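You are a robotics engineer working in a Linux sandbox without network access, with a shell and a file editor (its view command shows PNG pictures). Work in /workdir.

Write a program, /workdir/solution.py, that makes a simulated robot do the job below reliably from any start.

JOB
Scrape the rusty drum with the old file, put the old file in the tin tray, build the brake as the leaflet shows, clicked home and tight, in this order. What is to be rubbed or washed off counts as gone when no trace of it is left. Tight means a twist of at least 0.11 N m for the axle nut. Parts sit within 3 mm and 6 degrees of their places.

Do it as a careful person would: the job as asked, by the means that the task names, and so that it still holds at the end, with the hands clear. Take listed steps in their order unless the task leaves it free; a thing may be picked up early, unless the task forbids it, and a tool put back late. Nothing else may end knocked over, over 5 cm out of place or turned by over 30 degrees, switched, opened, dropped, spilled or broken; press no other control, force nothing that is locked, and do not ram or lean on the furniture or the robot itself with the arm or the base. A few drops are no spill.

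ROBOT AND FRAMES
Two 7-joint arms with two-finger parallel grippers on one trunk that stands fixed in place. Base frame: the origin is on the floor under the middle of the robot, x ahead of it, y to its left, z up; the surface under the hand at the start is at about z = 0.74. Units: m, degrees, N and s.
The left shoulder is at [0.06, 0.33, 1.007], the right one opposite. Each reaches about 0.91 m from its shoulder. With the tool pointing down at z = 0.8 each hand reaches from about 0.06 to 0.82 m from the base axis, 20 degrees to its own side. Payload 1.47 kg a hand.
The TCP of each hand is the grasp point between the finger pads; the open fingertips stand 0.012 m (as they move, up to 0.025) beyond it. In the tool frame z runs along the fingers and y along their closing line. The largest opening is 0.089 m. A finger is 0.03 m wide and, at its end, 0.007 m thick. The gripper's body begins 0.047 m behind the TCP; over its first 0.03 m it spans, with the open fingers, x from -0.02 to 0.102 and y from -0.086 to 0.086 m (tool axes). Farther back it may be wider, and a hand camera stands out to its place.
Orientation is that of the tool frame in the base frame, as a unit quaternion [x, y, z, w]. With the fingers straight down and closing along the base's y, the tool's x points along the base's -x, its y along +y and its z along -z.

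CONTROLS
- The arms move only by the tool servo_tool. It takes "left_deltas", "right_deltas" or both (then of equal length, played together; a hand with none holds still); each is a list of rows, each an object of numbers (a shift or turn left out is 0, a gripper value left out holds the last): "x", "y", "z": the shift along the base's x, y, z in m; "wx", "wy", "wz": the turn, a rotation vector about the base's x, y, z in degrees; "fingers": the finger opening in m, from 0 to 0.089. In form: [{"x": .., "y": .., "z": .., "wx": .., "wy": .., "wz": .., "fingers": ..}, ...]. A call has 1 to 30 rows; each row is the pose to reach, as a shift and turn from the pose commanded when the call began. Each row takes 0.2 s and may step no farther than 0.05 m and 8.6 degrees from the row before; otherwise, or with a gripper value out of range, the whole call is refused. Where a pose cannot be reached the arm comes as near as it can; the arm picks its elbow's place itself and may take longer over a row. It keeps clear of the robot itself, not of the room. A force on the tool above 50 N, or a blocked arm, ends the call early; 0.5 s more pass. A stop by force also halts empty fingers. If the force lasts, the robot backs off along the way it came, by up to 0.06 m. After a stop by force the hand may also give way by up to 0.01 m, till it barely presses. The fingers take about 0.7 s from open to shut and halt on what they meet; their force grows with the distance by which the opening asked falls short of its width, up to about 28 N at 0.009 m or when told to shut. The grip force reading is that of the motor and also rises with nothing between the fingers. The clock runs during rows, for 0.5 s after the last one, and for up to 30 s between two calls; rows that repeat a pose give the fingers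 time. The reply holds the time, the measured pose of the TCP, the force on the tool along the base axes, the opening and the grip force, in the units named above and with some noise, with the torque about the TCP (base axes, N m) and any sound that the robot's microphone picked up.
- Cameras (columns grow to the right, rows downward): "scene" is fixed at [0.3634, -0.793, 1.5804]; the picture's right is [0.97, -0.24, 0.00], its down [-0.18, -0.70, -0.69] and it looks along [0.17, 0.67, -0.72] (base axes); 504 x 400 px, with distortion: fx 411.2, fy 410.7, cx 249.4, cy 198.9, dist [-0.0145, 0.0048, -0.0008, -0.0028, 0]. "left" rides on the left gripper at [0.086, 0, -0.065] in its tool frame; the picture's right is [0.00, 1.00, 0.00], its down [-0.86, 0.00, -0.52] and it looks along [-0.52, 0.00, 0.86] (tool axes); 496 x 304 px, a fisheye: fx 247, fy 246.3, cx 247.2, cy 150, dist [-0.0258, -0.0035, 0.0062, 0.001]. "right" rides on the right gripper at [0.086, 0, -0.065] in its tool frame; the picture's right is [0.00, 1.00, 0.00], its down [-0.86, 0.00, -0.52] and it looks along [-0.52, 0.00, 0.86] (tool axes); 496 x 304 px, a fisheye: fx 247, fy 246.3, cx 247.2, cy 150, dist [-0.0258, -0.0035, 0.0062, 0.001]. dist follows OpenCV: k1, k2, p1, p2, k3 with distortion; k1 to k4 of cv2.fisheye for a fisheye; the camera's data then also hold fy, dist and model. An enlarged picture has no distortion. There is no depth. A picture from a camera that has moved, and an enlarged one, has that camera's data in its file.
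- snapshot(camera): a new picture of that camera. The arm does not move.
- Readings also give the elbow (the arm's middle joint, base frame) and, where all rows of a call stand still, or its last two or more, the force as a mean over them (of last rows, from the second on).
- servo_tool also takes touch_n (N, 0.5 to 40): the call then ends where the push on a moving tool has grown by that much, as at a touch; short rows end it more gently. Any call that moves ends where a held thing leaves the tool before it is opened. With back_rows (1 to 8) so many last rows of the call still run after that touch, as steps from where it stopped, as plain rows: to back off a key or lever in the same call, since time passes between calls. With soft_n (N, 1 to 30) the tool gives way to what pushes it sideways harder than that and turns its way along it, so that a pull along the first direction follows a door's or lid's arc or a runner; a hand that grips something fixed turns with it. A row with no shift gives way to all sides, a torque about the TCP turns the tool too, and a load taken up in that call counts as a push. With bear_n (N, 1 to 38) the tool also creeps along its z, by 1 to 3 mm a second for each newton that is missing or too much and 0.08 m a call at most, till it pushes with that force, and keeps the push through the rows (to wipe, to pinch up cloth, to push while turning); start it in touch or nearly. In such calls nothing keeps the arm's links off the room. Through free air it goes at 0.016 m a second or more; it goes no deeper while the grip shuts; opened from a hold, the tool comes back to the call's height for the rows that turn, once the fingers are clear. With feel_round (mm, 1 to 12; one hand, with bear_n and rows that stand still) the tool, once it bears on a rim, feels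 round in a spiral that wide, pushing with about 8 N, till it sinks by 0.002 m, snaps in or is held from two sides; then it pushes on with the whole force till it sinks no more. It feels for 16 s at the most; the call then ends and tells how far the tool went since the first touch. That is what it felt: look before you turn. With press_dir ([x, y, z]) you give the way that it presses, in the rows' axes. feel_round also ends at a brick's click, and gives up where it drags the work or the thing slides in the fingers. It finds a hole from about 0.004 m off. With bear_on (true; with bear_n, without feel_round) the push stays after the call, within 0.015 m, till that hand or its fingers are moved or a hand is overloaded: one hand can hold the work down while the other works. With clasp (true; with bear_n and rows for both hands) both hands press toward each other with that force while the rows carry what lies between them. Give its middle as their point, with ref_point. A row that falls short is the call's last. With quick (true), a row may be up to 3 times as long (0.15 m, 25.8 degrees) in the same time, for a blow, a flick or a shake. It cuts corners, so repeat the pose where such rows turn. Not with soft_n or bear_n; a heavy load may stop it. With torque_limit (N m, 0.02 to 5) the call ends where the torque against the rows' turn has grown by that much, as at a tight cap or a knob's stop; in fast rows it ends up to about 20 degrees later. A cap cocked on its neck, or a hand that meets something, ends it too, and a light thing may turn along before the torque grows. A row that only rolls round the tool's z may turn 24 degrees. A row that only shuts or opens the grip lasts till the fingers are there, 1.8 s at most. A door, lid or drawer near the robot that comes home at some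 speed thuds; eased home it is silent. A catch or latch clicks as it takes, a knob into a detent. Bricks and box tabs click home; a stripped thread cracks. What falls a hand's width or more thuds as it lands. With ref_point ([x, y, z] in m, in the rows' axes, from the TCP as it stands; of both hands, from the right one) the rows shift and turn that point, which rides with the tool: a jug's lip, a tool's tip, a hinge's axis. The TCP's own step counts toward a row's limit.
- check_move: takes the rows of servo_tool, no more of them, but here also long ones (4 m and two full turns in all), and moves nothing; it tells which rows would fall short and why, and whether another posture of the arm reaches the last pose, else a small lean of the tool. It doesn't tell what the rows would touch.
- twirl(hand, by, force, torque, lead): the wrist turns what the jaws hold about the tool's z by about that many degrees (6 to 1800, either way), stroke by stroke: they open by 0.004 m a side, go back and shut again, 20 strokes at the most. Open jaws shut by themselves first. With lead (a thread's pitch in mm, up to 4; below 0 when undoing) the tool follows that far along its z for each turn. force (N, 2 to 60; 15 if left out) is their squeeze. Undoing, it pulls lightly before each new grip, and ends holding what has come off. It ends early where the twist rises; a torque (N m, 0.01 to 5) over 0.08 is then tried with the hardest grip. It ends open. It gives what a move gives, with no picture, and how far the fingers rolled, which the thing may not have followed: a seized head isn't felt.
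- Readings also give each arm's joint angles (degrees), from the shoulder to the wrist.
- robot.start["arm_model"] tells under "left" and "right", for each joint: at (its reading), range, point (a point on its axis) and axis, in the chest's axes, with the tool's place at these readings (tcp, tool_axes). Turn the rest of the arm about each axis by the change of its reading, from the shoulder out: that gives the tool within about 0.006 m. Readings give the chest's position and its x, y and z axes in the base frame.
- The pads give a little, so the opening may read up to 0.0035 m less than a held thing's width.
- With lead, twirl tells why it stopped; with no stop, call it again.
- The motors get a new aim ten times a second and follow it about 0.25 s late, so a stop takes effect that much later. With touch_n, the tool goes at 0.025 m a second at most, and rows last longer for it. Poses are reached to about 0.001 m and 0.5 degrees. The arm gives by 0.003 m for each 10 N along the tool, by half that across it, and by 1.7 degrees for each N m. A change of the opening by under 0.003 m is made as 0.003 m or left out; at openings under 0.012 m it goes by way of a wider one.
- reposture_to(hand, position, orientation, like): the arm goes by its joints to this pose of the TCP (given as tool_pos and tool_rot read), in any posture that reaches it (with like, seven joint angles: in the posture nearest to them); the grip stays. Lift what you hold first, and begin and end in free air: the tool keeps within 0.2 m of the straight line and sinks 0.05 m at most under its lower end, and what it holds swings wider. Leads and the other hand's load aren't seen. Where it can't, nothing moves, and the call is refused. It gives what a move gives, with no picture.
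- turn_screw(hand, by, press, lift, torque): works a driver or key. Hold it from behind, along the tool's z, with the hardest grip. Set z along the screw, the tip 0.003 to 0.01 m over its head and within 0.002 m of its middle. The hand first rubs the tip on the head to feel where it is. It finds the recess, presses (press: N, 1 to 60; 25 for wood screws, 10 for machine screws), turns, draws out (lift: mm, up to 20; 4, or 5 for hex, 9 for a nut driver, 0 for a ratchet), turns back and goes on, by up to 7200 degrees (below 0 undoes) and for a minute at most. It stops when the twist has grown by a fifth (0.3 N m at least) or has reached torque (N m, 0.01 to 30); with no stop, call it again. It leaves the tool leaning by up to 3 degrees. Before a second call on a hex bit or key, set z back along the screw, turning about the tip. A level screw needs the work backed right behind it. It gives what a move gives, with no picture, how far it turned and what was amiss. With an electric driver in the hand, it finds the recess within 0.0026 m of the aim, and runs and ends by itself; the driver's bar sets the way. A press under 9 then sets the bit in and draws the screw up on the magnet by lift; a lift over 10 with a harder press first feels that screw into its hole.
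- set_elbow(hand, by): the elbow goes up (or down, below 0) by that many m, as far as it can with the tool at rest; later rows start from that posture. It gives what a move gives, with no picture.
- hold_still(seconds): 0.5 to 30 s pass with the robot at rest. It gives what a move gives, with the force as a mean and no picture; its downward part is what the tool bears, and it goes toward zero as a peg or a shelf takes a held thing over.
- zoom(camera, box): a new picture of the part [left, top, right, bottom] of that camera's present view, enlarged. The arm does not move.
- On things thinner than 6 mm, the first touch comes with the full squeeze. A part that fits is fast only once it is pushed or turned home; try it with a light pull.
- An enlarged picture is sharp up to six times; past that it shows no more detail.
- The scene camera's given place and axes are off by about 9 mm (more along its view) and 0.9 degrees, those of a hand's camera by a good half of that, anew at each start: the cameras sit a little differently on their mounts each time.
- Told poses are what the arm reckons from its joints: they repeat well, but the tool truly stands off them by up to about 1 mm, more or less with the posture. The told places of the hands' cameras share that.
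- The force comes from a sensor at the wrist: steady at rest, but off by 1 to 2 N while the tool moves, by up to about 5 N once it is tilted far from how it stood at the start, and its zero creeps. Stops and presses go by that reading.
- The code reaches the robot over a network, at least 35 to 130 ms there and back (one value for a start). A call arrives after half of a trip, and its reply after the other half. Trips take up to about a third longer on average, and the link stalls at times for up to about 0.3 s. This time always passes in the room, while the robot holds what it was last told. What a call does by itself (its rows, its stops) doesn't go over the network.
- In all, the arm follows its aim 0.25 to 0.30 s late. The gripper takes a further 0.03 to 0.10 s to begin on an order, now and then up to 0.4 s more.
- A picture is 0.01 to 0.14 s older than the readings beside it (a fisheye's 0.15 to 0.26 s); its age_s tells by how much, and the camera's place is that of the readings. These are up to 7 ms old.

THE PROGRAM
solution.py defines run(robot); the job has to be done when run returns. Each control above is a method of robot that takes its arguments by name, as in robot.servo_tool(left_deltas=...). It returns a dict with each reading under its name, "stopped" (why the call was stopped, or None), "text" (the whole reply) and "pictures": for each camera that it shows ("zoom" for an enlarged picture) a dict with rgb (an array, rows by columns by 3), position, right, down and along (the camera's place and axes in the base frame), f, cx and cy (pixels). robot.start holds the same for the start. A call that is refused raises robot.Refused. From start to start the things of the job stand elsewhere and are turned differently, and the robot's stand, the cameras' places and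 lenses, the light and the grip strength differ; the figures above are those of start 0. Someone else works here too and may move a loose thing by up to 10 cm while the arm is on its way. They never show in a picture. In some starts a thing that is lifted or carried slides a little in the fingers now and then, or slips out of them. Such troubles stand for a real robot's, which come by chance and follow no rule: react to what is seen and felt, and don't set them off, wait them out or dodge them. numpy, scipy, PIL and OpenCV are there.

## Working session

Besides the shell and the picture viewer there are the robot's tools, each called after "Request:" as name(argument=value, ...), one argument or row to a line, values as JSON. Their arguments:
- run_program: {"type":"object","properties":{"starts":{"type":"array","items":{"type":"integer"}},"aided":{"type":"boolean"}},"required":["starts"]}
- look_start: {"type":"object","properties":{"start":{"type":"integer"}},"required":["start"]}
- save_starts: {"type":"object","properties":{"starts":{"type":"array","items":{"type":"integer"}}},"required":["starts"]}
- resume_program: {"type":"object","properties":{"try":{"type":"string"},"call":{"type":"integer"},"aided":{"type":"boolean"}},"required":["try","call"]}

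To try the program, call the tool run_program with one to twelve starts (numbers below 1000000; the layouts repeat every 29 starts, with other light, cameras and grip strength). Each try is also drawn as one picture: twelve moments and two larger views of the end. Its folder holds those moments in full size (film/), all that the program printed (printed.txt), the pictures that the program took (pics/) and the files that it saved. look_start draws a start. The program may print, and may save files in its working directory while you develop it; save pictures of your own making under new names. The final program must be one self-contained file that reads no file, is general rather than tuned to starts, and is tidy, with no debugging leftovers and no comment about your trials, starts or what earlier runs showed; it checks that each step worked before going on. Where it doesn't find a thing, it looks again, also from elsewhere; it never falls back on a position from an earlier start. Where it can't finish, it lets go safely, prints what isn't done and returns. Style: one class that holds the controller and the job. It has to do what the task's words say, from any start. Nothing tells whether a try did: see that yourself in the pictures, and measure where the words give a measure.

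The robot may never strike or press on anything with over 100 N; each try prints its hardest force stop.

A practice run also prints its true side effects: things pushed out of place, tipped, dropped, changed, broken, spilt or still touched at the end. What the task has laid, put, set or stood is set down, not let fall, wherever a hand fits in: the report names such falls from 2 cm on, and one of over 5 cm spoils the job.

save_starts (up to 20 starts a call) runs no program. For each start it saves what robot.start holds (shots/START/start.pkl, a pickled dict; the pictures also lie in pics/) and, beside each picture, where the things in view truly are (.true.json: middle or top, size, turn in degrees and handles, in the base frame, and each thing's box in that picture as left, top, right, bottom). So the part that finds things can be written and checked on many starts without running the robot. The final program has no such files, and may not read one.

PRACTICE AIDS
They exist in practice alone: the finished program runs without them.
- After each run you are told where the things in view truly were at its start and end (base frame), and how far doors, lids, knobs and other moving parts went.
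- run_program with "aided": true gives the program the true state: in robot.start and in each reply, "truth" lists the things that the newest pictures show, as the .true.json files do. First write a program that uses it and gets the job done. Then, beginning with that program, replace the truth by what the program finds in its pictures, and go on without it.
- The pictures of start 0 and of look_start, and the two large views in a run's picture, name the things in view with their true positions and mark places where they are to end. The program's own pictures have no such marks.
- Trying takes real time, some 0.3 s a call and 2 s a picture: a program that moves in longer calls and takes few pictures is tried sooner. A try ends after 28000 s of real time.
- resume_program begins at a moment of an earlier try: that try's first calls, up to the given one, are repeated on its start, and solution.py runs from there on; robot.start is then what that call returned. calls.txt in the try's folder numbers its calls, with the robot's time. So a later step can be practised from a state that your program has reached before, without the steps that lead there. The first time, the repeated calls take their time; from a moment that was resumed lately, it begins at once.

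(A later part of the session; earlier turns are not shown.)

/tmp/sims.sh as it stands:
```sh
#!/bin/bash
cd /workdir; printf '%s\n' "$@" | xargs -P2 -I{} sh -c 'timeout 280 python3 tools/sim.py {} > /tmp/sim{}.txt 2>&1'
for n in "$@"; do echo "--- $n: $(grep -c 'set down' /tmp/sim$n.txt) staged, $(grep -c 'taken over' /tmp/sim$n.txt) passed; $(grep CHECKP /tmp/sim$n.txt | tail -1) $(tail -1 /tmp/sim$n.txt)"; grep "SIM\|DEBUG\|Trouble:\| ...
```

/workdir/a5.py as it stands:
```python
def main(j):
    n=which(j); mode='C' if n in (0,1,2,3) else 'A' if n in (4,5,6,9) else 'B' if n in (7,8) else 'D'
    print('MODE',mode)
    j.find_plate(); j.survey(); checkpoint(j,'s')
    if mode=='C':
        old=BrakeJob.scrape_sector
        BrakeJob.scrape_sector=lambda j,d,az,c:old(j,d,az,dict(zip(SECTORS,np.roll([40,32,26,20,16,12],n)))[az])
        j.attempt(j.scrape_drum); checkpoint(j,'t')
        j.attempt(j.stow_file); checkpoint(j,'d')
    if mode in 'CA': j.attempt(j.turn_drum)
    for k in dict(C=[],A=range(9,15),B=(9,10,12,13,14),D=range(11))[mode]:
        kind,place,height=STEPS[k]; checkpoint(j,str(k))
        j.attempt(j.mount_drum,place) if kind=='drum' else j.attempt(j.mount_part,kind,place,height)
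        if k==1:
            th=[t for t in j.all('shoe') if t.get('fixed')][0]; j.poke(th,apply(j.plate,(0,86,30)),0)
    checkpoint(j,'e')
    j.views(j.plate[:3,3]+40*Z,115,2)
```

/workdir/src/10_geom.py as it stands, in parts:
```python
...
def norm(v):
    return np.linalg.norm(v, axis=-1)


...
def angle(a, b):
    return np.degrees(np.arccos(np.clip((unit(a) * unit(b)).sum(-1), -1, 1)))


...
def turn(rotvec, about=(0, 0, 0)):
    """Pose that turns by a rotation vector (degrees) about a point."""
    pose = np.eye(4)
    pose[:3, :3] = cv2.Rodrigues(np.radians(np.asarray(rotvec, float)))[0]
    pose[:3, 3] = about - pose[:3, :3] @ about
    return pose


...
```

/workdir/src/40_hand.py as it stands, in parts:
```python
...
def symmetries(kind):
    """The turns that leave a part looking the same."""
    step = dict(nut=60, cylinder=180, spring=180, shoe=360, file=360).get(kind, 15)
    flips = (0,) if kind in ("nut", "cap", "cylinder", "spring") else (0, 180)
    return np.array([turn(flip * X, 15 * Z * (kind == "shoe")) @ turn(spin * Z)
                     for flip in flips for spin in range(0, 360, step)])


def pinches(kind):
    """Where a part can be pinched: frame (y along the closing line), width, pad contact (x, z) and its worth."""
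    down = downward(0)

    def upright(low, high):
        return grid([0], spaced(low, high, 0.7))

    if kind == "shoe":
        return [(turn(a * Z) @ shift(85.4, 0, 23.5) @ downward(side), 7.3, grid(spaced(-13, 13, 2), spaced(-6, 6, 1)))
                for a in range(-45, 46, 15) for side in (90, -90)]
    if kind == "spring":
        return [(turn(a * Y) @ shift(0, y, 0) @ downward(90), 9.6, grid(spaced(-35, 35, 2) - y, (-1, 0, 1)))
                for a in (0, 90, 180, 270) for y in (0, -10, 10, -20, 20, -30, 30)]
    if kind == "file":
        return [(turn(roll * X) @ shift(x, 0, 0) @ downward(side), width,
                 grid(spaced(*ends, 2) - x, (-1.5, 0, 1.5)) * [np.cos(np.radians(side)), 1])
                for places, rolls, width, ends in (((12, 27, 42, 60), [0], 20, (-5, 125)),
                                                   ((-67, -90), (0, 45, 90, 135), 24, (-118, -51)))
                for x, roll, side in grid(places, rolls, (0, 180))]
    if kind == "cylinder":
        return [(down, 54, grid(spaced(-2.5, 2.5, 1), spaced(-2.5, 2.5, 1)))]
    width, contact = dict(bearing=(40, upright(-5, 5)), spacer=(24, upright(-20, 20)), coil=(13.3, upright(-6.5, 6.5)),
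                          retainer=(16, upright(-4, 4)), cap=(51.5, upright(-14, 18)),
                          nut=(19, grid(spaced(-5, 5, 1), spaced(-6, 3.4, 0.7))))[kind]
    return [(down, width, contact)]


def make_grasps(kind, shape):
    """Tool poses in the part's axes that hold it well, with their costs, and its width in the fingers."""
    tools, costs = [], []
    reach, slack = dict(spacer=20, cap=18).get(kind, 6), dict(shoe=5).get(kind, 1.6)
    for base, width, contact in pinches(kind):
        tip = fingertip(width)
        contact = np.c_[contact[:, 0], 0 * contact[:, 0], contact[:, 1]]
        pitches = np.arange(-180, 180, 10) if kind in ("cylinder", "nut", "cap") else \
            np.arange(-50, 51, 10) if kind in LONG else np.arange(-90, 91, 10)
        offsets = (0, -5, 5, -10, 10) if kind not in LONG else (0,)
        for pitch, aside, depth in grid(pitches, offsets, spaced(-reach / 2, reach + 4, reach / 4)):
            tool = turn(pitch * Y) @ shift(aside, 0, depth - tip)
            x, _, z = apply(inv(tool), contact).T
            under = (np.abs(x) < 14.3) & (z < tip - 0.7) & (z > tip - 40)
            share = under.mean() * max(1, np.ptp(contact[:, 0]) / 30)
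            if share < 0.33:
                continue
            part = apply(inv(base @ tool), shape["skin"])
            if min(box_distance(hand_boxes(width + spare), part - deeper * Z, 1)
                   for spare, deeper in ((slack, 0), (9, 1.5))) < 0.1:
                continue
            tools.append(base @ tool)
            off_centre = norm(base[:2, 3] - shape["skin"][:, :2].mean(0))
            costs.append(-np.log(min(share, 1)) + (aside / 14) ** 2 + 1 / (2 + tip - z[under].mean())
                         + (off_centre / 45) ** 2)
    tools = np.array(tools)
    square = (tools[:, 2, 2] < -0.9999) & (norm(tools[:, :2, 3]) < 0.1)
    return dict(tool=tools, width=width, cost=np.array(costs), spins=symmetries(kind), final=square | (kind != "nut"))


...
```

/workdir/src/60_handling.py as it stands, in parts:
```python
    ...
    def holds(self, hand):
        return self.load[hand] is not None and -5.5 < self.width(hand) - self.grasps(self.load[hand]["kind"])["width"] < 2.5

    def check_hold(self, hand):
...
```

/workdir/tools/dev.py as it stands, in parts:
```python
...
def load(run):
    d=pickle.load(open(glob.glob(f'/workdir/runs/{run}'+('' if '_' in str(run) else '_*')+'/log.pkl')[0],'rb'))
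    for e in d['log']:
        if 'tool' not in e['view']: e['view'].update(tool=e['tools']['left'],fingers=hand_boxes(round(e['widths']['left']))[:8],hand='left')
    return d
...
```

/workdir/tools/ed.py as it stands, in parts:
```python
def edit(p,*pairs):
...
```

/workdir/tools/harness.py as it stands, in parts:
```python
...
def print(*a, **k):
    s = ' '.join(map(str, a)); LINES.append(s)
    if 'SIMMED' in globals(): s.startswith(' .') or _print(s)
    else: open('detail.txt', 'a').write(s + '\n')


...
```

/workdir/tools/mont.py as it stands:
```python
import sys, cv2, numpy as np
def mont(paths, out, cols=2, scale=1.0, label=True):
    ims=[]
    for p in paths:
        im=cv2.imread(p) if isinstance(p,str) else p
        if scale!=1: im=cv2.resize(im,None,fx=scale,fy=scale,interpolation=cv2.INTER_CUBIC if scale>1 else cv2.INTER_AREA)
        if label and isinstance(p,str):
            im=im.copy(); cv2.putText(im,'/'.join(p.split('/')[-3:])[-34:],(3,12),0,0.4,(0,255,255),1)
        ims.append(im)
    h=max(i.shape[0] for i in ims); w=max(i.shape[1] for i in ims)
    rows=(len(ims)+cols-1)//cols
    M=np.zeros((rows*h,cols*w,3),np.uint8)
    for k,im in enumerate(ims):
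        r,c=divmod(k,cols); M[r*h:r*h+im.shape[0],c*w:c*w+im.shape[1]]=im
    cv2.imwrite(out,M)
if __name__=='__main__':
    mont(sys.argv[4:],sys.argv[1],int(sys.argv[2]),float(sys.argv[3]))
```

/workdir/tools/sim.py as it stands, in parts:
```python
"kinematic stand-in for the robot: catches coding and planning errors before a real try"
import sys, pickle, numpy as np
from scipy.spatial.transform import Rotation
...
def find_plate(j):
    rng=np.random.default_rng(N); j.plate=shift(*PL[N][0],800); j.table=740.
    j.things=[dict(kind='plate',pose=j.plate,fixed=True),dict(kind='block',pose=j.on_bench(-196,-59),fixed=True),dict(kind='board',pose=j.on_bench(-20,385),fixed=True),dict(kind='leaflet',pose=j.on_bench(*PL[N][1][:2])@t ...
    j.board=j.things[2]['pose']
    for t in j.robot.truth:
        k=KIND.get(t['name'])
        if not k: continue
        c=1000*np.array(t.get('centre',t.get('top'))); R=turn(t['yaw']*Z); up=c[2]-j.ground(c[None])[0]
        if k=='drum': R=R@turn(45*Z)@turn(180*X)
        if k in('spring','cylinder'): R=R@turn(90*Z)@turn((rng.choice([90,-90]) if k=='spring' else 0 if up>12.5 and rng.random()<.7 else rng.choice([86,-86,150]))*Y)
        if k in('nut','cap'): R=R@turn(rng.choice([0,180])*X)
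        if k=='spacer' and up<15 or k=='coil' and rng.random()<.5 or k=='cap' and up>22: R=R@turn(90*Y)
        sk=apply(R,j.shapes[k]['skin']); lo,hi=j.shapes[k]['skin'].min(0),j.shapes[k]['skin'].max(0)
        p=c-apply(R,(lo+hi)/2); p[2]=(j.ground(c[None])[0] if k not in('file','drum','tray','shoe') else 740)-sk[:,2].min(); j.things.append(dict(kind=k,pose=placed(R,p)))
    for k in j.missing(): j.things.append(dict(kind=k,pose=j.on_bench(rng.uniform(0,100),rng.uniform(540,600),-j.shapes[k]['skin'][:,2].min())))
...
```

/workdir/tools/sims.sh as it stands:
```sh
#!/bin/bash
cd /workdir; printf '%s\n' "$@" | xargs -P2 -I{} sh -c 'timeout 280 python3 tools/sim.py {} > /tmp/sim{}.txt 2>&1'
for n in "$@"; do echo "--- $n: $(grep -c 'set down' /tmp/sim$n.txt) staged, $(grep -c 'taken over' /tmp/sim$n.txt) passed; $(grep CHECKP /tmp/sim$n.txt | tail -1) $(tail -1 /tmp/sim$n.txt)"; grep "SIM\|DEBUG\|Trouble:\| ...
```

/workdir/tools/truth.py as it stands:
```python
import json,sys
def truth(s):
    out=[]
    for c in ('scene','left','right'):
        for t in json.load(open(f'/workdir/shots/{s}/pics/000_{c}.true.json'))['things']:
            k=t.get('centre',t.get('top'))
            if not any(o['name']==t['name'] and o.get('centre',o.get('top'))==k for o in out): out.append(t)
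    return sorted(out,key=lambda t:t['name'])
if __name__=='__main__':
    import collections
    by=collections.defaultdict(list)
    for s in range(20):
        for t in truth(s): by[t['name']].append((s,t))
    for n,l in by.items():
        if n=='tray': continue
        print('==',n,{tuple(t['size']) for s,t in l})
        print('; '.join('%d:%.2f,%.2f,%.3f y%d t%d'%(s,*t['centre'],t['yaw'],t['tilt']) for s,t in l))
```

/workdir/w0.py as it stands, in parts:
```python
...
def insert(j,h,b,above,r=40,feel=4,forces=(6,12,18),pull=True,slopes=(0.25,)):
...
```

```bash
cd /workdir; python3 - <<'E'
import sys,collections; sys.path.insert(0,'tools')
from truth import truth
by=collections.defaultdict(collections.Counter)
for s in range(20):
    for t in truth(s):
        if 'tilt' in t: by[t['name']][t['tilt'],round(1000*(t['foot_top_z'][1]-t['foot_top_z'][0]))]+=1
for k,v in by.items(): print(k,dict(v))
E
cat > /tmp/v.py <<'E'
exec(open('/workdir/tools/dev.py').read())
for r in ['029_start1','029_start2','034_start4']+[x.split('/')[-1] for x in glob.glob('/workdir/runs/03[23]_*')]:
    try: d=load(r)
    except Exception as e: continue
    print(r,[(t['kind'],round(angle(t['pose'][:3,2],Z))) for t in d['things'] if t['kind'] in('nut','cap','coil','cylinder','spacer')])
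E
python3 /tmp/v.py
```

```text
axle nut {(0, 12): 19, (36, 27): 1}
bearing spacer {(0, 40): 20}
grease cap {(16, 49): 1, (0, 36): 9, (16, 55): 1}
hold-down spring {(0, 14): 26}
new brake shoe {(0, 30): 40}
old file {(0, 25): 7, (0, 24): 12, (1, 26): 1}
return spring {(90, 10): 33, (177, 24): 2, (98, 44): 1, (180, 19): 1, (0, 19): 1, (132, 47): 1, (164, 49): 1}
rusty drum {(0, 73): 20}
spring retainer {(0, 8): 36, (90, 21): 1, (180, 8): 2}
tin tray {(0, 20): 2}
wheel bearing {(0, 12): 39, (20, 31): 1}
wheel cylinder {(86, 24): 19, (153, 34): 1}
029_start1 [('cap', 0), ('cylinder', 0), ('spacer', 0), ('coil', 0), ('coil', 0), ('nut', 0)]
029_start2 [('cap', 0), ('cylinder', 0), ('spacer', 0), ('coil', 0), ('coil', 0), ('nut', 0)]
034_start4 [('cap', 0), ('cylinder', 87), ('spacer', 0), ('coil', 0), ('coil', 0), ('nut', 0)]
033_start3 [('cap', 0), ('cylinder', 0), ('spacer', 0), ('coil', 4), ('coil', 15), ('nut', 0)]
032_start3 [('cap', 0), ('cylinder', 0), ('spacer', 0), ('coil', 4), ('coil', 15), ('nut', 0)]
```

```bash
cd /workdir; python3 - <<'E'
exec(open('/workdir/tools/ed.py').read())
edit('src/40_hand.py',
 ('''    return [(down, width, contact)]
''','''    return [(down, width, contact)] + [(down, 25.4, upright(3.6, 6))] * (kind == "nut")
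'''),
 ('    tools, costs = [], []\n','    tools, costs, widths = [], [], []\n'),
 ('''            tools.append(base @ tool)
''','''            tools.append(base @ tool)
            widths.append(width)
'''),
 ('''    tools = np.array(tools)
    square = (tools[:, 2, 2] < -0.9999) & (norm(tools[:, :2, 3]) < 0.1)
    return dict(tool=tools, width=width, cost=np.array(costs), spins=symmetries(kind), final=square | (kind != "nut"))''',
 '''    tools, widths = np.array(tools), np.array(widths)
    square = (tools[:, 2, 2] < -0.9999) & (norm(tools[:, :2, 3]) < 0.1) & (widths == widths.min())
    return dict(tool=tools, cost=np.array(costs), spins=symmetries(kind), final=square | (kind != "nut"),
                width=widths.max(), least=widths.min())'''))
edit('src/60_handling.py',
 ('''        return self.load[hand] is not None and -5.5 < self.width(hand) - self.grasps(self.load[hand]["kind"])["width"] < 2.5
''','''        grasps = self.grasps(self.load[hand]["kind"])
        return grasps["least"] - 5.5 < self.width(hand) < grasps["width"] + 2.5
'''))
edit('tools/sim.py',("        if k in('nut','cap'): R=R@turn(rng.choice([0,180])*X)\n","        if k in('nut','cap') and 'ODD' in os.environ: R=R@turn(rng.choice([0,180])*X)\n"),
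 ("k=='coil' and rng.random()<.5","k=='coil' and 'ODD' in os.environ and rng.random()<.5"),('import sys, pickle,','import sys, os, pickle,'))
E
tools/build.sh a5.py; sed -i 's/timeout 280/timeout 150/' tools/sims.sh; tools/sims.sh 1 4 5 6 7 8 9 10
```

```text
2160 solution.py
--- 1: 0 staged, 1 passed; == CHECKPOINT e call 195 t515 cpu 9
SIM: unreachable right [ 670.6 -150.5  926.4]
--- 4: 0 staged, 0 passed; == CHECKPOINT e call 208 t302 cpu 23
--- 5: 1 staged, 0 passed; == CHECKPOINT e call 238 t344 cpu 18
SIM: unreachable right [ 590.9 -625.   850.9]
--- 6: 0 staged, 0 passed; == CHECKPOINT e call 205 t292 cpu 19
--- 7: 1 staged, 0 passed; == CHECKPOINT e call 122 t149 cpu 11
--- 8: 0 staged, 0 passed; == CHECKPOINT e call 105 t137 cpu 14
--- 9: 1 staged, 0 passed; == CHECKPOINT e call 232 t328 cpu 32
SIM: unreachable right [641.2 -97.3 926.4]
SIM: unreachable right [ 641.2 -104.7  919.7]
--- 10: 1 staged, 2 passed; == CHECKPOINT e call 279 t363 cpu 47
SIM: unreachable left [ 562.8 -169.5  882.7]
```

Request:
run_program(
  starts=[0,1,2,3,4,5,6,9,7,8,10,11],
)

```text
start 0: the program did not end by itself; ended at 0 s after 0 calls; force stops 0; side effects: none; picture: runs/035_start0/film.png
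truly, at the start (base frame, m): old file middle [0.381, 0.027, 0.752], turned 93.0 degrees; rusty drum middle [0.646, -0.298, 0.776], turned -160.0 degrees; tray top [0.452, -0.317, 0.744], turned -91.0 degrees; new brake shoe middle [0.519, 0.121, 0.755], turned 91.0 degrees; hold-down spring middle [0.382, 0.384, 0.747], turned 152.0 degrees; wheel bearing middle [0.719, 0.141, 0.746], turned -75.0 degrees; new brake shoe middle [0.864, 0.411, 0.755], turned -9.0 degrees; wheel bearing middle [0.748, 0.273, 0.758], turned 2.0 degrees; bearing spacer middle [0.554, 0.305, 0.772], turned 59.0 degrees; wheel cylinder middle [0.383, 0.226, 0.751], turned -105.0 degrees; return spring middle [0.625, 0.371, 0.757], turned 177.0 degrees; spring retainer middle [0.818, 0.184, 0.744], turned 71.0 degrees; return spring middle [0.607, 0.473, 0.751], turned 124.0 degrees; axle nut middle [0.701, 0.071, 0.746], turned 26.0 degrees; grease cap middle [0.541, 0.197, 0.764], turned 92.0 degrees; tin tray middle [0.452, -0.317, 0.75], turned -91.0 degrees
truly, at the end (base frame, m): old file middle [0.381, 0.027, 0.752], turned 93.0 degrees; rusty drum middle [0.646, -0.298, 0.776], turned -160.0 degrees; tray top [0.452, -0.317, 0.744], turned -91.0 degrees; new brake shoe middle [0.519, 0.121, 0.755], turned 91.0 degrees; hold-down spring middle [0.382, 0.384, 0.747], turned 152.0 degrees; wheel bearing middle [0.719, 0.141, 0.746], turned -75.0 degrees; new brake shoe middle [0.864, 0.411, 0.755], turned -9.0 degrees; wheel bearing middle [0.748, 0.273, 0.758], turned 2.0 degrees; bearing spacer middle [0.554, 0.305, 0.772], turned 59.0 degrees; wheel cylinder middle [0.383, 0.226, 0.751], turned -105.0 degrees; return spring middle [0.625, 0.371, 0.757], turned 177.0 degrees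; spring retainer middle [0.818, 0.184, 0.744], turned 71.0 degrees; return spring middle [0.607, 0.473, 0.751], turned 124.0 degrees; axle nut middle [0.701, 0.071, 0.746], turned 26.0 degrees; grease cap middle [0.541, 0.197, 0.764], turned 92.0 degrees; tin tray middle [0.452, -0.317, 0.75], turned -91.0 degrees

start 1: the program ran to its end; ended at 430 s after 255 calls; force stops 0; side effects: db file is still touched; picture: runs/035_start1/film.png
truly, at the start (base frame, m): old file middle [0.397, 0.05, 0.752], turned -84.0 degrees; rusty drum middle [0.701, -0.163, 0.776], turned 14.0 degrees; tray top [0.458, -0.284, 0.744], turned -110.0 degrees; new brake shoe middle [0.519, 0.182, 0.755], turned 82.0 degrees; hold-down spring middle [0.41, 0.524, 0.747], turned 24.0 degrees; wheel bearing middle [0.837, 0.438, 0.746], turned 131.0 degrees; new brake shoe middle [0.753, 0.195, 0.755], turned 2.0 degrees; wheel bearing middle [0.573, 0.439, 0.758], turned -156.0 degrees; bearing spacer middle [0.724, 0.412, 0.772], turned 139.0 degrees; wheel cylinder middle [0.687, 0.3, 0.753], turned 21.0 degrees; return spring middle [0.546, 0.382, 0.757], turned 180.0 degrees; spring retainer middle [0.459, 0.39, 0.756], turned 99.0 degrees; return spring middle [0.37, 0.352, 0.745], turned -31.0 degrees; spring retainer middle [0.359, 0.453, 0.744], turned 177.0 degrees; axle nut middle [0.812, 0.32, 0.746], turned -47.0 degrees; grease cap middle [0.643, 0.588, 0.758], turned -93.0 degrees
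truly, at the end (base frame, m): old file middle [0.72, -0.192, 0.897], turned -1.0 degrees; rusty drum middle [0.662, -0.2, 0.776], turned 44.0 degrees; tray top [0.458, -0.284, 0.744], turned -110.0 degrees; new brake shoe middle [0.519, 0.182, 0.755], turned 82.0 degrees; hold-down spring middle [0.41, 0.524, 0.747], turned 24.0 degrees; wheel bearing middle [0.837, 0.438, 0.746], turned 131.0 degrees; new brake shoe middle [0.753, 0.195, 0.755], turned 2.0 degrees; hold-down spring middle [0.621, 0.302, 0.747], turned 163.0 degrees; wheel bearing middle [0.573, 0.439, 0.758], turned -156.0 degrees; bearing spacer middle [0.724, 0.412, 0.772], turned 139.0 degrees; wheel cylinder middle [0.687, 0.3, 0.753], turned 21.0 degrees; return spring middle [0.546, 0.382, 0.757], turned 180.0 degrees; spring retainer middle [0.459, 0.39, 0.756], turned 99.0 degrees; return spring middle [0.37, 0.352, 0.745], turned -31.0 degrees; spring retainer middle [0.359, 0.453, 0.744], turned 177.0 degrees; axle nut middle [0.812, 0.32, 0.746], turned -47.0 degrees
MODE C
['== CHECKPOINT s call 160 t275']   raise Refused(got["refused"])
Refused: row 1 steps farther than a row can; nothing moved

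start 2: the program ran to its end; ended at 423 s after 259 calls; force stops 0; side effects: db file is still touched; picture: runs/035_start2/film.png
truly, at the start (base frame, m): old file middle [0.319, -0.046, 0.752], turned 90.0 degrees; rusty drum middle [0.642, -0.411, 0.776], turned 126.0 degrees; tray top [0.414, -0.415, 0.744], turned -79.0 degrees; new brake shoe middle [0.341, 0.178, 0.755], turned -158.0 degrees; wheel bearing middle [0.836, 0.368, 0.746], turned -113.0 degrees; new brake shoe middle [0.615, 0.116, 0.755], turned -134.0 degrees; wheel bearing middle [0.468, 0.238, 0.758], turned -169.0 degrees; bearing spacer middle [0.477, 0.346, 0.772], turned -134.0 degrees; wheel cylinder middle [0.656, 0.352, 0.763], turned 2.0 degrees; return spring middle [0.463, 0.102, 0.745], turned -136.0 degrees; spring retainer middle [0.408, 0.446, 0.744], turned 113.0 degrees; return spring middle [0.34, 0.397, 0.745], turned -118.0 degrees; spring retainer middle [0.743, 0.096, 0.744], turned 94.0 degrees; axle nut middle [0.585, 0.319, 0.758], turned -44.0 degrees; grease cap middle [0.503, 0.462, 0.758], turned -14.0 degrees
truly, at the end (base frame, m): old file middle [0.623, -0.27, 0.897], turned 71.0 degrees; rusty drum middle [0.572, -0.305, 0.776], turned 142.0 degrees; tray top [0.414, -0.415, 0.744], turned -79.0 degrees; new brake shoe middle [0.341, 0.178, 0.755], turned -158.0 degrees; new brake shoe middle [0.615, 0.116, 0.755], turned -134.0 degrees; hold-down spring middle [0.623, 0.241, 0.759], turned 128.0 degrees; wheel bearing middle [0.468, 0.238, 0.758], turned -169.0 degrees; bearing spacer middle [0.477, 0.346, 0.772], turned -134.0 degrees; wheel cylinder middle [0.656, 0.352, 0.763], turned 2.0 degrees; return spring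 middle [0.463, 0.102, 0.745], turned -136.0 degrees; spring retainer middle [0.408, 0.446, 0.744], turned 113.0 degrees; return spring middle [0.34, 0.397, 0.745], turned -118.0 degrees; spring retainer middle [0.743, 0.096, 0.744], turned 94.0 degrees; axle nut middle [0.585, 0.319, 0.758], turned -44.0 degrees; grease cap middle [0.503, 0.462, 0.758], turned -14.0 degrees; tin tray middle [0.414, -0.415, 0.75], turned -79.0 degrees
MODE C
['== CHECKPOINT s call 161 t264']   raise Refused(got["refused"])
Refused: row 1 steps farther than a row can; nothing moved

start 3: the program did not end by itself; ended at 0 s after 0 calls; force stops 0; side effects: none; picture: runs/035_start3/film.png
truly, at the start (base frame, m): old file middle [0.419, -0.082, 0.752], turned -91.0 degrees; rusty drum middle [0.641, -0.351, 0.776], turned -70.0 degrees; tray top [0.396, -0.396, 0.744], turned -86.0 degrees; new brake shoe middle [0.53, 0.115, 0.755], turned 101.0 degrees; hold-down spring middle [0.699, 0.461, 0.747], turned 116.0 degrees; wheel bearing middle [0.545, 0.471, 0.746], turned 101.0 degrees; new brake shoe middle [0.711, 0.093, 0.755], turned 90.0 degrees; wheel bearing middle [0.762, 0.014, 0.746], turned -173.0 degrees; bearing spacer middle [0.65, 0.309, 0.772], turned -116.0 degrees; wheel cylinder middle [0.549, 0.281, 0.763], turned -135.0 degrees; return spring middle [0.381, 0.233, 0.745], turned 48.0 degrees; spring retainer middle [0.629, 0.474, 0.744], turned 156.0 degrees; return spring middle [0.688, 0.378, 0.757], turned -3.0 degrees; spring retainer middle [0.605, 0.227, 0.756], turned -26.0 degrees; axle nut middle [0.507, 0.207, 0.746], turned 14.0 degrees; grease cap middle [0.684, 0.243, 0.77], turned -84.0 degrees
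truly, at the end (base frame, m): old file middle [0.419, -0.082, 0.752], turned -91.0 degrees; rusty drum middle [0.641, -0.351, 0.776], turned -70.0 degrees; tray top [0.396, -0.396, 0.744], turned -86.0 degrees; new brake shoe middle [0.53, 0.115, 0.755], turned 101.0 degrees; hold-down spring middle [0.699, 0.461, 0.747], turned 116.0 degrees; wheel bearing middle [0.545, 0.471, 0.746], turned 101.0 degrees; new brake shoe middle [0.711, 0.093, 0.755], turned 90.0 degrees; wheel bearing middle [0.762, 0.014, 0.746], turned -173.0 degrees; bearing spacer middle [0.65, 0.309, 0.772], turned -116.0 degrees; wheel cylinder middle [0.549, 0.281, 0.763], turned -135.0 degrees; return spring middle [0.381, 0.233, 0.745], turned 48.0 degrees; spring retainer middle [0.629, 0.474, 0.744], turned 156.0 degrees; return spring middle [0.688, 0.378, 0.757], turned -3.0 degrees; spring retainer middle [0.605, 0.227, 0.756], turned -26.0 degrees; axle nut middle [0.507, 0.207, 0.746], turned 14.0 degrees; grease cap middle [0.684, 0.243, 0.77], turned -84.0 degrees

start 4: the program did not end by itself; ended at 0 s after 0 calls; force stops 0; side effects: none; picture: runs/035_start4/film.png
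truly, at the start (base frame, m): old file middle [0.299, -0.056, 0.752], turned -86.0 degrees; rusty drum middle [0.566, -0.349, 0.776], turned -39.0 degrees; tray top [0.338, -0.362, 0.744], turned -97.0 degrees; new brake shoe middle [0.449, 0.078, 0.755], turned 111.0 degrees; hold-down spring middle [0.248, 0.203, 0.747], turned 60.0 degrees; wheel bearing middle [0.588, 0.478, 0.746], turned 87.0 degrees; new brake shoe middle [0.627, 0.101, 0.755], turned -84.0 degrees; hold-down spring middle [0.708, 0.174, 0.747], turned 0.0 degrees; wheel bearing middle [0.503, 0.503, 0.746], turned 147.0 degrees; bearing spacer middle [0.713, 0.353, 0.76], turned 148.0 degrees; wheel cylinder middle [0.696, 0.241, 0.751], turned -87.0 degrees; return spring middle [0.458, 0.334, 0.757], turned 172.0 degrees; spring retainer middle [0.36, 0.279, 0.756], turned -34.0 degrees; return spring middle [0.277, 0.366, 0.751], turned -18.0 degrees; spring retainer middle [0.335, 0.507, 0.744], turned -49.0 degrees; axle nut middle [0.307, 0.129, 0.746], turned -93.0 degrees
truly, at the end (base frame, m): old file middle [0.299, -0.056, 0.752], turned -86.0 degrees; rusty drum middle [0.566, -0.349, 0.776], turned -39.0 degrees; tray top [0.338, -0.362, 0.744], turned -97.0 degrees; new brake shoe middle [0.449, 0.078, 0.755], turned 111.0 degrees; hold-down spring middle [0.248, 0.203, 0.747], turned 60.0 degrees; wheel bearing middle [0.588, 0.478, 0.746], turned 87.0 degrees; new brake shoe middle [0.627, 0.101, 0.755], turned -84.0 degrees; hold-down spring middle [0.708, 0.174, 0.747], turned 0.0 degrees; wheel bearing middle [0.503, 0.503, 0.746], turned 147.0 degrees; bearing spacer middle [0.713, 0.353, 0.76], turned 148.0 degrees; wheel cylinder middle [0.696, 0.241, 0.751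], turned -87.0 degrees; return spring middle [0.458, 0.334, 0.757], turned 172.0 degrees; spring retainer middle [0.36, 0.279, 0.756], turned -34.0 degrees; return spring middle [0.277, 0.366, 0.751], turned -18.0 degrees; spring retainer middle [0.335, 0.507, 0.744], turned -49.0 degrees; axle nut middle [0.307, 0.129, 0.746], turned -93.0 degrees

start 5: the program ran to its end; ended at 927 s after 623 calls; force stops 0; side effects: none; picture: runs/035_start5/film.png
truly, at the start (base frame, m): old file middle [0.412, -0.131, 0.752], turned -81.0 degrees; rusty drum middle [0.644, -0.377, 0.776], turned -20.0 degrees; tray top [0.411, -0.459, 0.744], turned -97.0 degrees; new brake shoe middle [0.402, 0.119, 0.755], turned -146.0 degrees; hold-down spring middle [0.785, 0.366, 0.747], turned 120.0 degrees; wheel bearing middle [0.642, 0.478, 0.746], turned 153.0 degrees; new brake shoe middle [0.755, 0.016, 0.755], turned -154.0 degrees; hold-down spring middle [0.575, 0.407, 0.747], turned 118.0 degrees; wheel bearing middle [0.637, 0.336, 0.758], turned 167.0 degrees; bearing spacer middle [0.424, 0.279, 0.772], turned -117.0 degrees; wheel cylinder middle [0.603, 0.252, 0.763], turned -58.0 degrees; return spring middle [0.704, 0.206, 0.757], turned 13.0 degrees; spring retainer middle [0.368, 0.263, 0.744], turned -23.0 degrees; return spring middle [0.75, 0.278, 0.757], turned 179.0 degrees; spring retainer middle [0.48, 0.276, 0.756], turned -111.0 degrees; axle nut middle [0.695, 0.353, 0.758], turned 180.0 degrees
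truly, at the end (base frame, m): 
MODE A
Looking again: the drum is not where it was
Looking again: the drum is not where it was
Looking again: the drum is not where it was
Looking again: a thing slipped out of the fingers
['== CHECKPOINT 11 call 383 t598'] e("there is no way to lift the drum")
<run_path>.Trouble: there is no way to lift the drum

start 6: the program did not end by itself; ended at 0 s after 0 calls; force stops 0; side effects: none; picture: runs/035_start6/film.png
truly, at the start (base frame, m): old file middle [0.284, 0.041, 0.752], turned -104.0 degrees; rusty drum middle [0.553, -0.202, 0.776], turned 130.0 degrees; tray top [0.334, -0.31, 0.744], turned -86.0 degrees; new brake shoe middle [0.398, 0.224, 0.755], turned 95.0 degrees; hold-down spring middle [0.523, 0.168, 0.747], turned -53.0 degrees; wheel bearing middle [0.494, 0.485, 0.758], turned 73.0 degrees; new brake shoe middle [0.669, 0.275, 0.755], turned 158.0 degrees; hold-down spring middle [0.406, 0.133, 0.747], turned 161.0 degrees; wheel bearing middle [0.556, 0.418, 0.758], turned -98.0 degrees; bearing spacer middle [0.503, 0.384, 0.772], turned 83.0 degrees; wheel cylinder middle [0.726, 0.482, 0.751], turned -45.0 degrees; return spring middle [0.322, 0.322, 0.757], turned -154.0 degrees; spring retainer middle [0.312, 0.422, 0.747], turned -68.0 degrees; return spring middle [0.534, 0.256, 0.745], turned 81.0 degrees; spring retainer middle [0.471, 0.298, 0.744], turned 19.0 degrees; axle nut middle [0.374, 0.491, 0.758], turned -122.0 degrees
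truly, at the end (base frame, m): old file middle [0.284, 0.041, 0.752], turned -104.0 degrees; rusty drum middle [0.553, -0.202, 0.776], turned 130.0 degrees; tray top [0.334, -0.31, 0.744], turned -86.0 degrees; new brake shoe middle [0.398, 0.224, 0.755], turned 95.0 degrees; hold-down spring middle [0.523, 0.168, 0.747], turned -53.0 degrees; wheel bearing middle [0.494, 0.485, 0.758], turned 73.0 degrees; new brake shoe middle [0.669, 0.275, 0.755], turned 158.0 degrees; hold-down spring middle [0.406, 0.133, 0.747], turned 161.0 degrees; wheel bearing middle [0.556, 0.418, 0.758], turned -98.0 degrees; bearing spacer middle [0.503, 0.384, 0.772], turned 83.0 degrees; wheel cylinder middle [0.726, 0.482, 0.751], turned -45.0 degrees; return spring middle [0.322, 0.322, 0.757], turned -154.0 degrees; spring retainer middle [0.312, 0.422, 0.747], turned -68.0 degrees; return spring middle [0.534, 0.256, 0.745], turned 81.0 degrees; spring retainer middle [0.471, 0.298, 0.744], turned 19.0 degrees; axle nut middle [0.374, 0.491, 0.758], turned -122.0 degrees

start 9: the program did not end by itself; ended at 0 s after 0 calls; force stops 0; side effects: none; picture: runs/035_start9/film.png
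truly, at the start (base frame, m): old file middle [0.447, 0.072, 0.752], turned -98.0 degrees; rusty drum middle [0.742, -0.137, 0.776], turned -73.0 degrees; tray top [0.464, -0.232, 0.744], turned -81.0 degrees; new brake shoe middle [0.558, 0.256, 0.755], turned 154.0 degrees; wheel bearing middle [0.431, 0.457, 0.746], turned 96.0 degrees; new brake shoe middle [0.835, 0.215, 0.755], turned -3.0 degrees; wheel bearing middle [0.436, 0.384, 0.746], turned 74.0 degrees; bearing spacer middle [0.673, 0.265, 0.76], turned -101.0 degrees; wheel cylinder middle [0.633, 0.553, 0.763], turned -86.0 degrees; return spring middle [0.443, 0.559, 0.745], turned -79.0 degrees; spring retainer middle [0.589, 0.346, 0.744], turned -64.0 degrees; return spring middle [0.75, 0.38, 0.757], turned -100.0 degrees; spring retainer middle [0.677, 0.501, 0.756], turned 110.0 degrees; axle nut middle [0.656, 0.441, 0.758], turned 27.0 degrees; grease cap middle [0.836, 0.39, 0.764], turned 48.0 degrees; tin tray middle [0.464, -0.232, 0.75], turned -81.0 degrees
truly, at the end (base frame, m): old file middle [0.447, 0.072, 0.752], turned -98.0 degrees; rusty drum middle [0.742, -0.137, 0.776], turned -73.0 degrees; tray top [0.464, -0.232, 0.744], turned -81.0 degrees; new brake shoe middle [0.558, 0.256, 0.755], turned 154.0 degrees; wheel bearing middle [0.431, 0.457, 0.746], turned 96.0 degrees; new brake shoe middle [0.835, 0.215, 0.755], turned -3.0 degrees; wheel bearing middle [0.436, 0.384, 0.746], turned 74.0 degrees; bearing spacer middle [0.673, 0.265, 0.76], turned -101.0 degrees; wheel cylinder middle [0.633, 0.553, 0.763], turned -86.0 degrees; return spring middle [0.443, 0.559, 0.745], turned -79.0 degrees; spring retainer middle [0.589, 0.346, 0.744], turned -64.0 degrees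; return spring middle [0.75, 0.38, 0.757], turned -100.0 degrees; spring retainer middle [0.677, 0.501, 0.756], turned 110.0 degrees; axle nut middle [0.656, 0.441, 0.758], turned 27.0 degrees; grease cap middle [0.836, 0.39, 0.764], turned 48.0 degrees; tin tray middle [0.464, -0.232, 0.75], turned -81.0 degrees

start 7: the program did not end by itself; ended at 0 s after 0 calls; force stops 0; side effects: none; picture: runs/035_start7/film.png
truly, at the start (base frame, m): old file middle [0.379, 0.069, 0.752], turned -123.0 degrees; rusty drum middle [0.577, -0.276, 0.776], turned 117.0 degrees; tray top [0.378, -0.242, 0.744], turned -89.0 degrees; new brake shoe middle [0.438, 0.268, 0.755], turned 84.0 degrees; hold-down spring middle [0.53, 0.426, 0.759], turned 177.0 degrees; wheel bearing middle [0.564, 0.499, 0.758], turned -9.0 degrees; new brake shoe middle [0.695, 0.122, 0.755], turned 12.0 degrees; wheel bearing middle [0.82, 0.437, 0.746], turned -174.0 degrees; bearing spacer middle [0.546, 0.164, 0.76], turned -89.0 degrees; wheel cylinder middle [0.325, 0.499, 0.751], turned -77.0 degrees; return spring middle [0.351, 0.388, 0.749], turned 93.0 degrees; spring retainer middle [0.63, 0.382, 0.756], turned 149.0 degrees; return spring middle [0.413, 0.511, 0.757], turned 110.0 degrees; spring retainer middle [0.325, 0.238, 0.744], turned 89.0 degrees; axle nut middle [0.653, 0.54, 0.752], turned -100.0 degrees; grease cap middle [0.57, 0.333, 0.77], turned 109.0 degrees
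truly, at the end (base frame, m): old file middle [0.379, 0.069, 0.752], turned -123.0 degrees; rusty drum middle [0.577, -0.276, 0.776], turned 117.0 degrees; tray top [0.378, -0.242, 0.744], turned -89.0 degrees; new brake shoe middle [0.438, 0.268, 0.755], turned 84.0 degrees; hold-down spring middle [0.53, 0.426, 0.759], turned 177.0 degrees; wheel bearing middle [0.564, 0.499, 0.758], turned -9.0 degrees; new brake shoe middle [0.695, 0.122, 0.755], turned 12.0 degrees; wheel bearing middle [0.82, 0.437, 0.746], turned -174.0 degrees; bearing spacer middle [0.546, 0.164, 0.76], turned -89.0 degrees; wheel cylinder middle [0.325, 0.499, 0.751], turned -77.0 degrees; return spring middle [0.351, 0.388, 0.749], turned 93.0 degrees; spring retainer middle [0.63, 0.382, 0.756], turned 149.0 degrees; return spring middle [0.413, 0.511, 0.757], turned 110.0 degrees; spring retainer middle [0.325, 0.238, 0.744], turned 89.0 degrees; axle nut middle [0.653, 0.54, 0.752], turned -100.0 degrees; grease cap middle [0.57, 0.333, 0.77], turned 109.0 degrees

start 8: the program ran to its end; ended at 937 s after 486 calls; force stops 0; side effects: none; picture: runs/035_start8/film.png
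truly, at the start (base frame, m): old file middle [0.452, 0.112, 0.753], turned 95.0 degrees; rusty drum middle [0.597, -0.321, 0.776], turned 99.0 degrees; tray top [0.409, -0.368, 0.744], turned -93.0 degrees; new brake shoe middle [0.575, 0.124, 0.755], turned 37.0 degrees; hold-down spring middle [0.528, 0.305, 0.759], turned 91.0 degrees; wheel bearing middle [0.729, 0.375, 0.758], turned -112.0 degrees; new brake shoe middle [0.747, 0.155, 0.755], turned 62.0 degrees; hold-down spring middle [0.355, 0.315, 0.747], turned -97.0 degrees; wheel bearing middle [0.727, 0.032, 0.746], turned -45.0 degrees; bearing spacer middle [0.499, 0.45, 0.76], turned 4.0 degrees; wheel cylinder middle [0.642, 0.308, 0.763], turned -48.0 degrees; return spring middle [0.458, 0.345, 0.764], turned -90.0 degrees; spring retainer middle [0.383, 0.373, 0.744], turned 55.0 degrees; return spring middle [0.807, 0.311, 0.745], turned 77.0 degrees; spring retainer middle [0.693, 0.481, 0.744], turned 101.0 degrees; axle nut middle [0.381, 0.262, 0.746], turned -133.0 degrees
truly, at the end (base frame, m): old file middle [0.452, 0.112, 0.753], turned 95.0 degrees; rusty drum middle [0.597, -0.321, 0.776], turned 99.0 degrees; tray top [0.409, -0.368, 0.744], turned -93.0 degrees; new brake shoe middle [0.575, 0.124, 0.755], turned 37.0 degrees; hold-down spring middle [0.528, 0.305, 0.759], turned 91.0 degrees; wheel bearing middle [0.613, -0.06, 0.818], turned -154.0 degrees; new brake shoe middle [0.747, 0.155, 0.755], turned 62.0 degrees; hold-down spring middle [0.355, 0.315, 0.747], turned -97.0 degrees; wheel bearing middle [0.613, -0.06, 0.87], turned -95.0 degrees; bearing spacer middle [0.613, -0.06, 0.844], turned -125.0 degrees; wheel cylinder middle [0.642, 0.308, 0.763],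 turned -48.0 degrees; return spring middle [0.458, 0.345, 0.764], turned -90.0 degrees; spring retainer middle [0.383, 0.373, 0.744], turned 55.0 degrees; return spring middle [0.807, 0.311, 0.745], turned 77.0 degrees; spring retainer middle [0.693, 0.481, 0.744], turned 101.0 degrees; axle nut middle [0.613, -0.06, 0.882], turned 150.0 degrees
MODE B
Looking again: a thing slipped out of the fingers
['== CHECKPOINT e call 477 t923'] .#484 t936 repos l [555.6 -37.8 990.1] F [-0.2  0.3  0.2] M [ 0 -2  0] w88.9 g0 n0

start 10: the program ran to its end; ended at 582 s after 381 calls; force stops 0; side effects: none; picture: runs/035_start10/film.png
truly, at the start (base frame, m): old file middle [0.349, 0.007, 0.752], turned 77.0 degrees; rusty drum middle [0.616, -0.425, 0.776], turned -3.0 degrees; tray top [0.399, -0.485, 0.744], turned -93.0 degrees; new brake shoe middle [0.534, 0.102, 0.755], turned 87.0 degrees; hold-down spring middle [0.45, 0.395, 0.747], turned -34.0 degrees; wheel bearing middle [0.587, 0.475, 0.746], turned -157.0 degrees; new brake shoe middle [0.696, 0.061, 0.755], turned -27.0 degrees; hold-down spring middle [0.36, 0.365, 0.747], turned 12.0 degrees; wheel bearing middle [0.611, 0.332, 0.758], turned -87.0 degrees; bearing spacer middle [0.431, 0.28, 0.772], turned 80.0 degrees; wheel cylinder middle [0.615, 0.257, 0.763], turned -101.0 degrees; return spring middle [0.516, 0.397, 0.756], turned -82.0 degrees; spring retainer middle [0.415, 0.136, 0.744], turned 162.0 degrees; return spring middle [0.519, 0.239, 0.757], turned 154.0 degrees; spring retainer middle [0.828, 0.234, 0.744], turned -125.0 degrees; axle nut middle [0.308, 0.3, 0.746], turned -5.0 degrees
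truly, at the end (base frame, m): old file middle [0.349, 0.007, 0.752], turned 77.0 degrees; rusty drum middle [0.616, -0.425, 0.776], turned -3.0 degrees; tray top [0.399, -0.485, 0.744], turned -93.0 degrees; new brake shoe middle [0.562, -0.052, 0.815], turned 90.0 degrees; hold-down spring middle [0.45, 0.395, 0.747], turned -34.0 degrees; wheel bearing middle [0.587, 0.475, 0.746], turned -157.0 degrees; new brake shoe middle [0.564, -0.167, 0.815], turned -90.0 degrees; hold-down spring middle [0.36, 0.365, 0.747], turned 12.0 degrees; wheel bearing middle [0.611, 0.332, 0.758], turned -87.0 degrees; bearing spacer middle [0.431, 0.28, 0.772], turned 80.0 degrees; wheel cylinder middle [0.629, -0.11, 0.814], turned 90.0 degrees; return spring middle [0.516, 0.397, 0.756], turned -82.0 degrees; spring retainer middle [0.415, 0.136, 0.744], turned 162.0 degrees; return spring middle [0.603, -0.11, 0.817], turned -90.0 degrees; spring retainer middle [0.828, 0.234, 0.744], turned -125.0 degrees; axle nut middle [0.308, 0.3, 0.746], turned -5.0 degrees
MODE D
['== CHECKPOINT 4 call 381 t582'] ere is no way to take the " + kind)
<run_path>.Trouble: there is no way to take the spring

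start 11: the program did not end by itself; ended at 0 s after 0 calls; force stops 0; side effects: none; picture: runs/035_start11/film.png
truly, at the start (base frame, m): old file middle [0.493, -0.003, 0.752], turned -81.0 degrees; rusty drum middle [0.664, -0.154, 0.776], turned -90.0 degrees; tray top [0.473, -0.306, 0.744], turned -88.0 degrees; new brake shoe middle [0.435, 0.22, 0.755], turned 88.0 degrees; hold-down spring middle [0.774, 0.538, 0.747], turned 97.0 degrees; wheel bearing middle [0.914, 0.345, 0.746], turned -43.0 degrees; new brake shoe middle [0.725, 0.206, 0.755], turned 50.0 degrees; wheel bearing middle [0.657, 0.598, 0.746], turned 18.0 degrees; bearing spacer middle [0.61, 0.216, 0.76], turned 92.0 degrees; wheel cylinder middle [0.373, 0.324, 0.751], turned 64.0 degrees; return spring middle [0.538, 0.415, 0.757], turned 29.0 degrees; spring retainer middle [0.857, 0.512, 0.744], turned 96.0 degrees; return spring middle [0.391, 0.44, 0.745], turned 105.0 degrees; spring retainer middle [0.618, 0.418, 0.756], turned -135.0 degrees; axle nut middle [0.525, 0.493, 0.758], turned 176.0 degrees; grease cap middle [0.791, 0.322, 0.758], turned 87.0 degrees
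truly, at the end (base frame, m): old file middle [0.493, -0.003, 0.752], turned -81.0 degrees; rusty drum middle [0.664, -0.154, 0.776], turned -90.0 degrees; tray top [0.473, -0.306, 0.744], turned -88.0 degrees; new brake shoe middle [0.435, 0.22, 0.755], turned 88.0 degrees; hold-down spring middle [0.774, 0.538, 0.747], turned 97.0 degrees; wheel bearing middle [0.914, 0.345, 0.746], turned -43.0 degrees; new brake shoe middle [0.725, 0.206, 0.755], turned 50.0 degrees; wheel bearing middle [0.657, 0.598, 0.746], turned 18.0 degrees; bearing spacer middle [0.61, 0.216, 0.76], turned 92.0 degrees; wheel cylinder middle [0.373, 0.324, 0.751], turned 64.0 degrees; return spring middle [0.538, 0.415, 0.757], turned 29.0 degrees; spring retainer middle [0.857, 0.512, 0.744], turned 96.0 degrees; return spring middle [0.391, 0.44, 0.745], turned 105.0 degrees; spring retainer middle [0.618, 0.418, 0.756], turned -135.0 degrees; axle nut middle [0.525, 0.493, 0.758], turned 176.0 degrees; grease cap middle [0.791, 0.322, 0.758], turned 87.0 degrees
```

```bash
cd /workdir; for s in 0 3 4 6 7 9 11; do echo "== $s"; ls -la runs/035_start$s | tail -n +4 | awk '{print $5,$8,$9}' | tr '\n' ';'; tail -c 300 runs/035_start$s/printed.txt; tail -2 runs/035_start$s/detail.txt 2>/dev/null | cut -c1-150; done; free -m; dmesg 2>/dev/null | tail -5
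```

```text
== 0
7 23:33 detail.txt;4096 23:33 film;940657 1970 film.png;4096 23:33 pics;0 23:33 printed.txt;117807 23:33 solution.py;MODE C
== 3
7 23:33 detail.txt;4096 23:33 film;921045 1970 film.png;4096 23:33 pics;0 23:33 printed.txt;117807 23:33 solution.py;MODE C
== 4
7 23:32 detail.txt;4096 23:32 film;926596 1970 film.png;4096 23:32 pics;0 23:32 printed.txt;117807 23:32 solution.py;MODE A
== 6
7 23:33 detail.txt;4096 23:33 film;886736 1970 film.png;4096 23:33 pics;0 23:33 printed.txt;117807 23:33 solution.py;MODE A
== 7
7 23:32 detail.txt;4096 23:32 film;930280 1970 film.png;4096 23:32 pics;0 23:32 printed.txt;117807 23:32 solution.py;MODE B
== 9
7 23:33 detail.txt;4096 23:33 film;935357 1970 film.png;4096 23:33 pics;0 23:33 printed.txt;117807 23:33 solution.py;MODE A
== 11
7 23:33 detail.txt;4096 23:33 film;919519 1970 film.png;4096 23:33 pics;0 23:33 printed.txt;117807 23:33 solution.py;MODE D
               total        used        free      shared  buff/cache   available
Mem:            3984         338        3482          13         386        3645
Swap:              0           0           0
```

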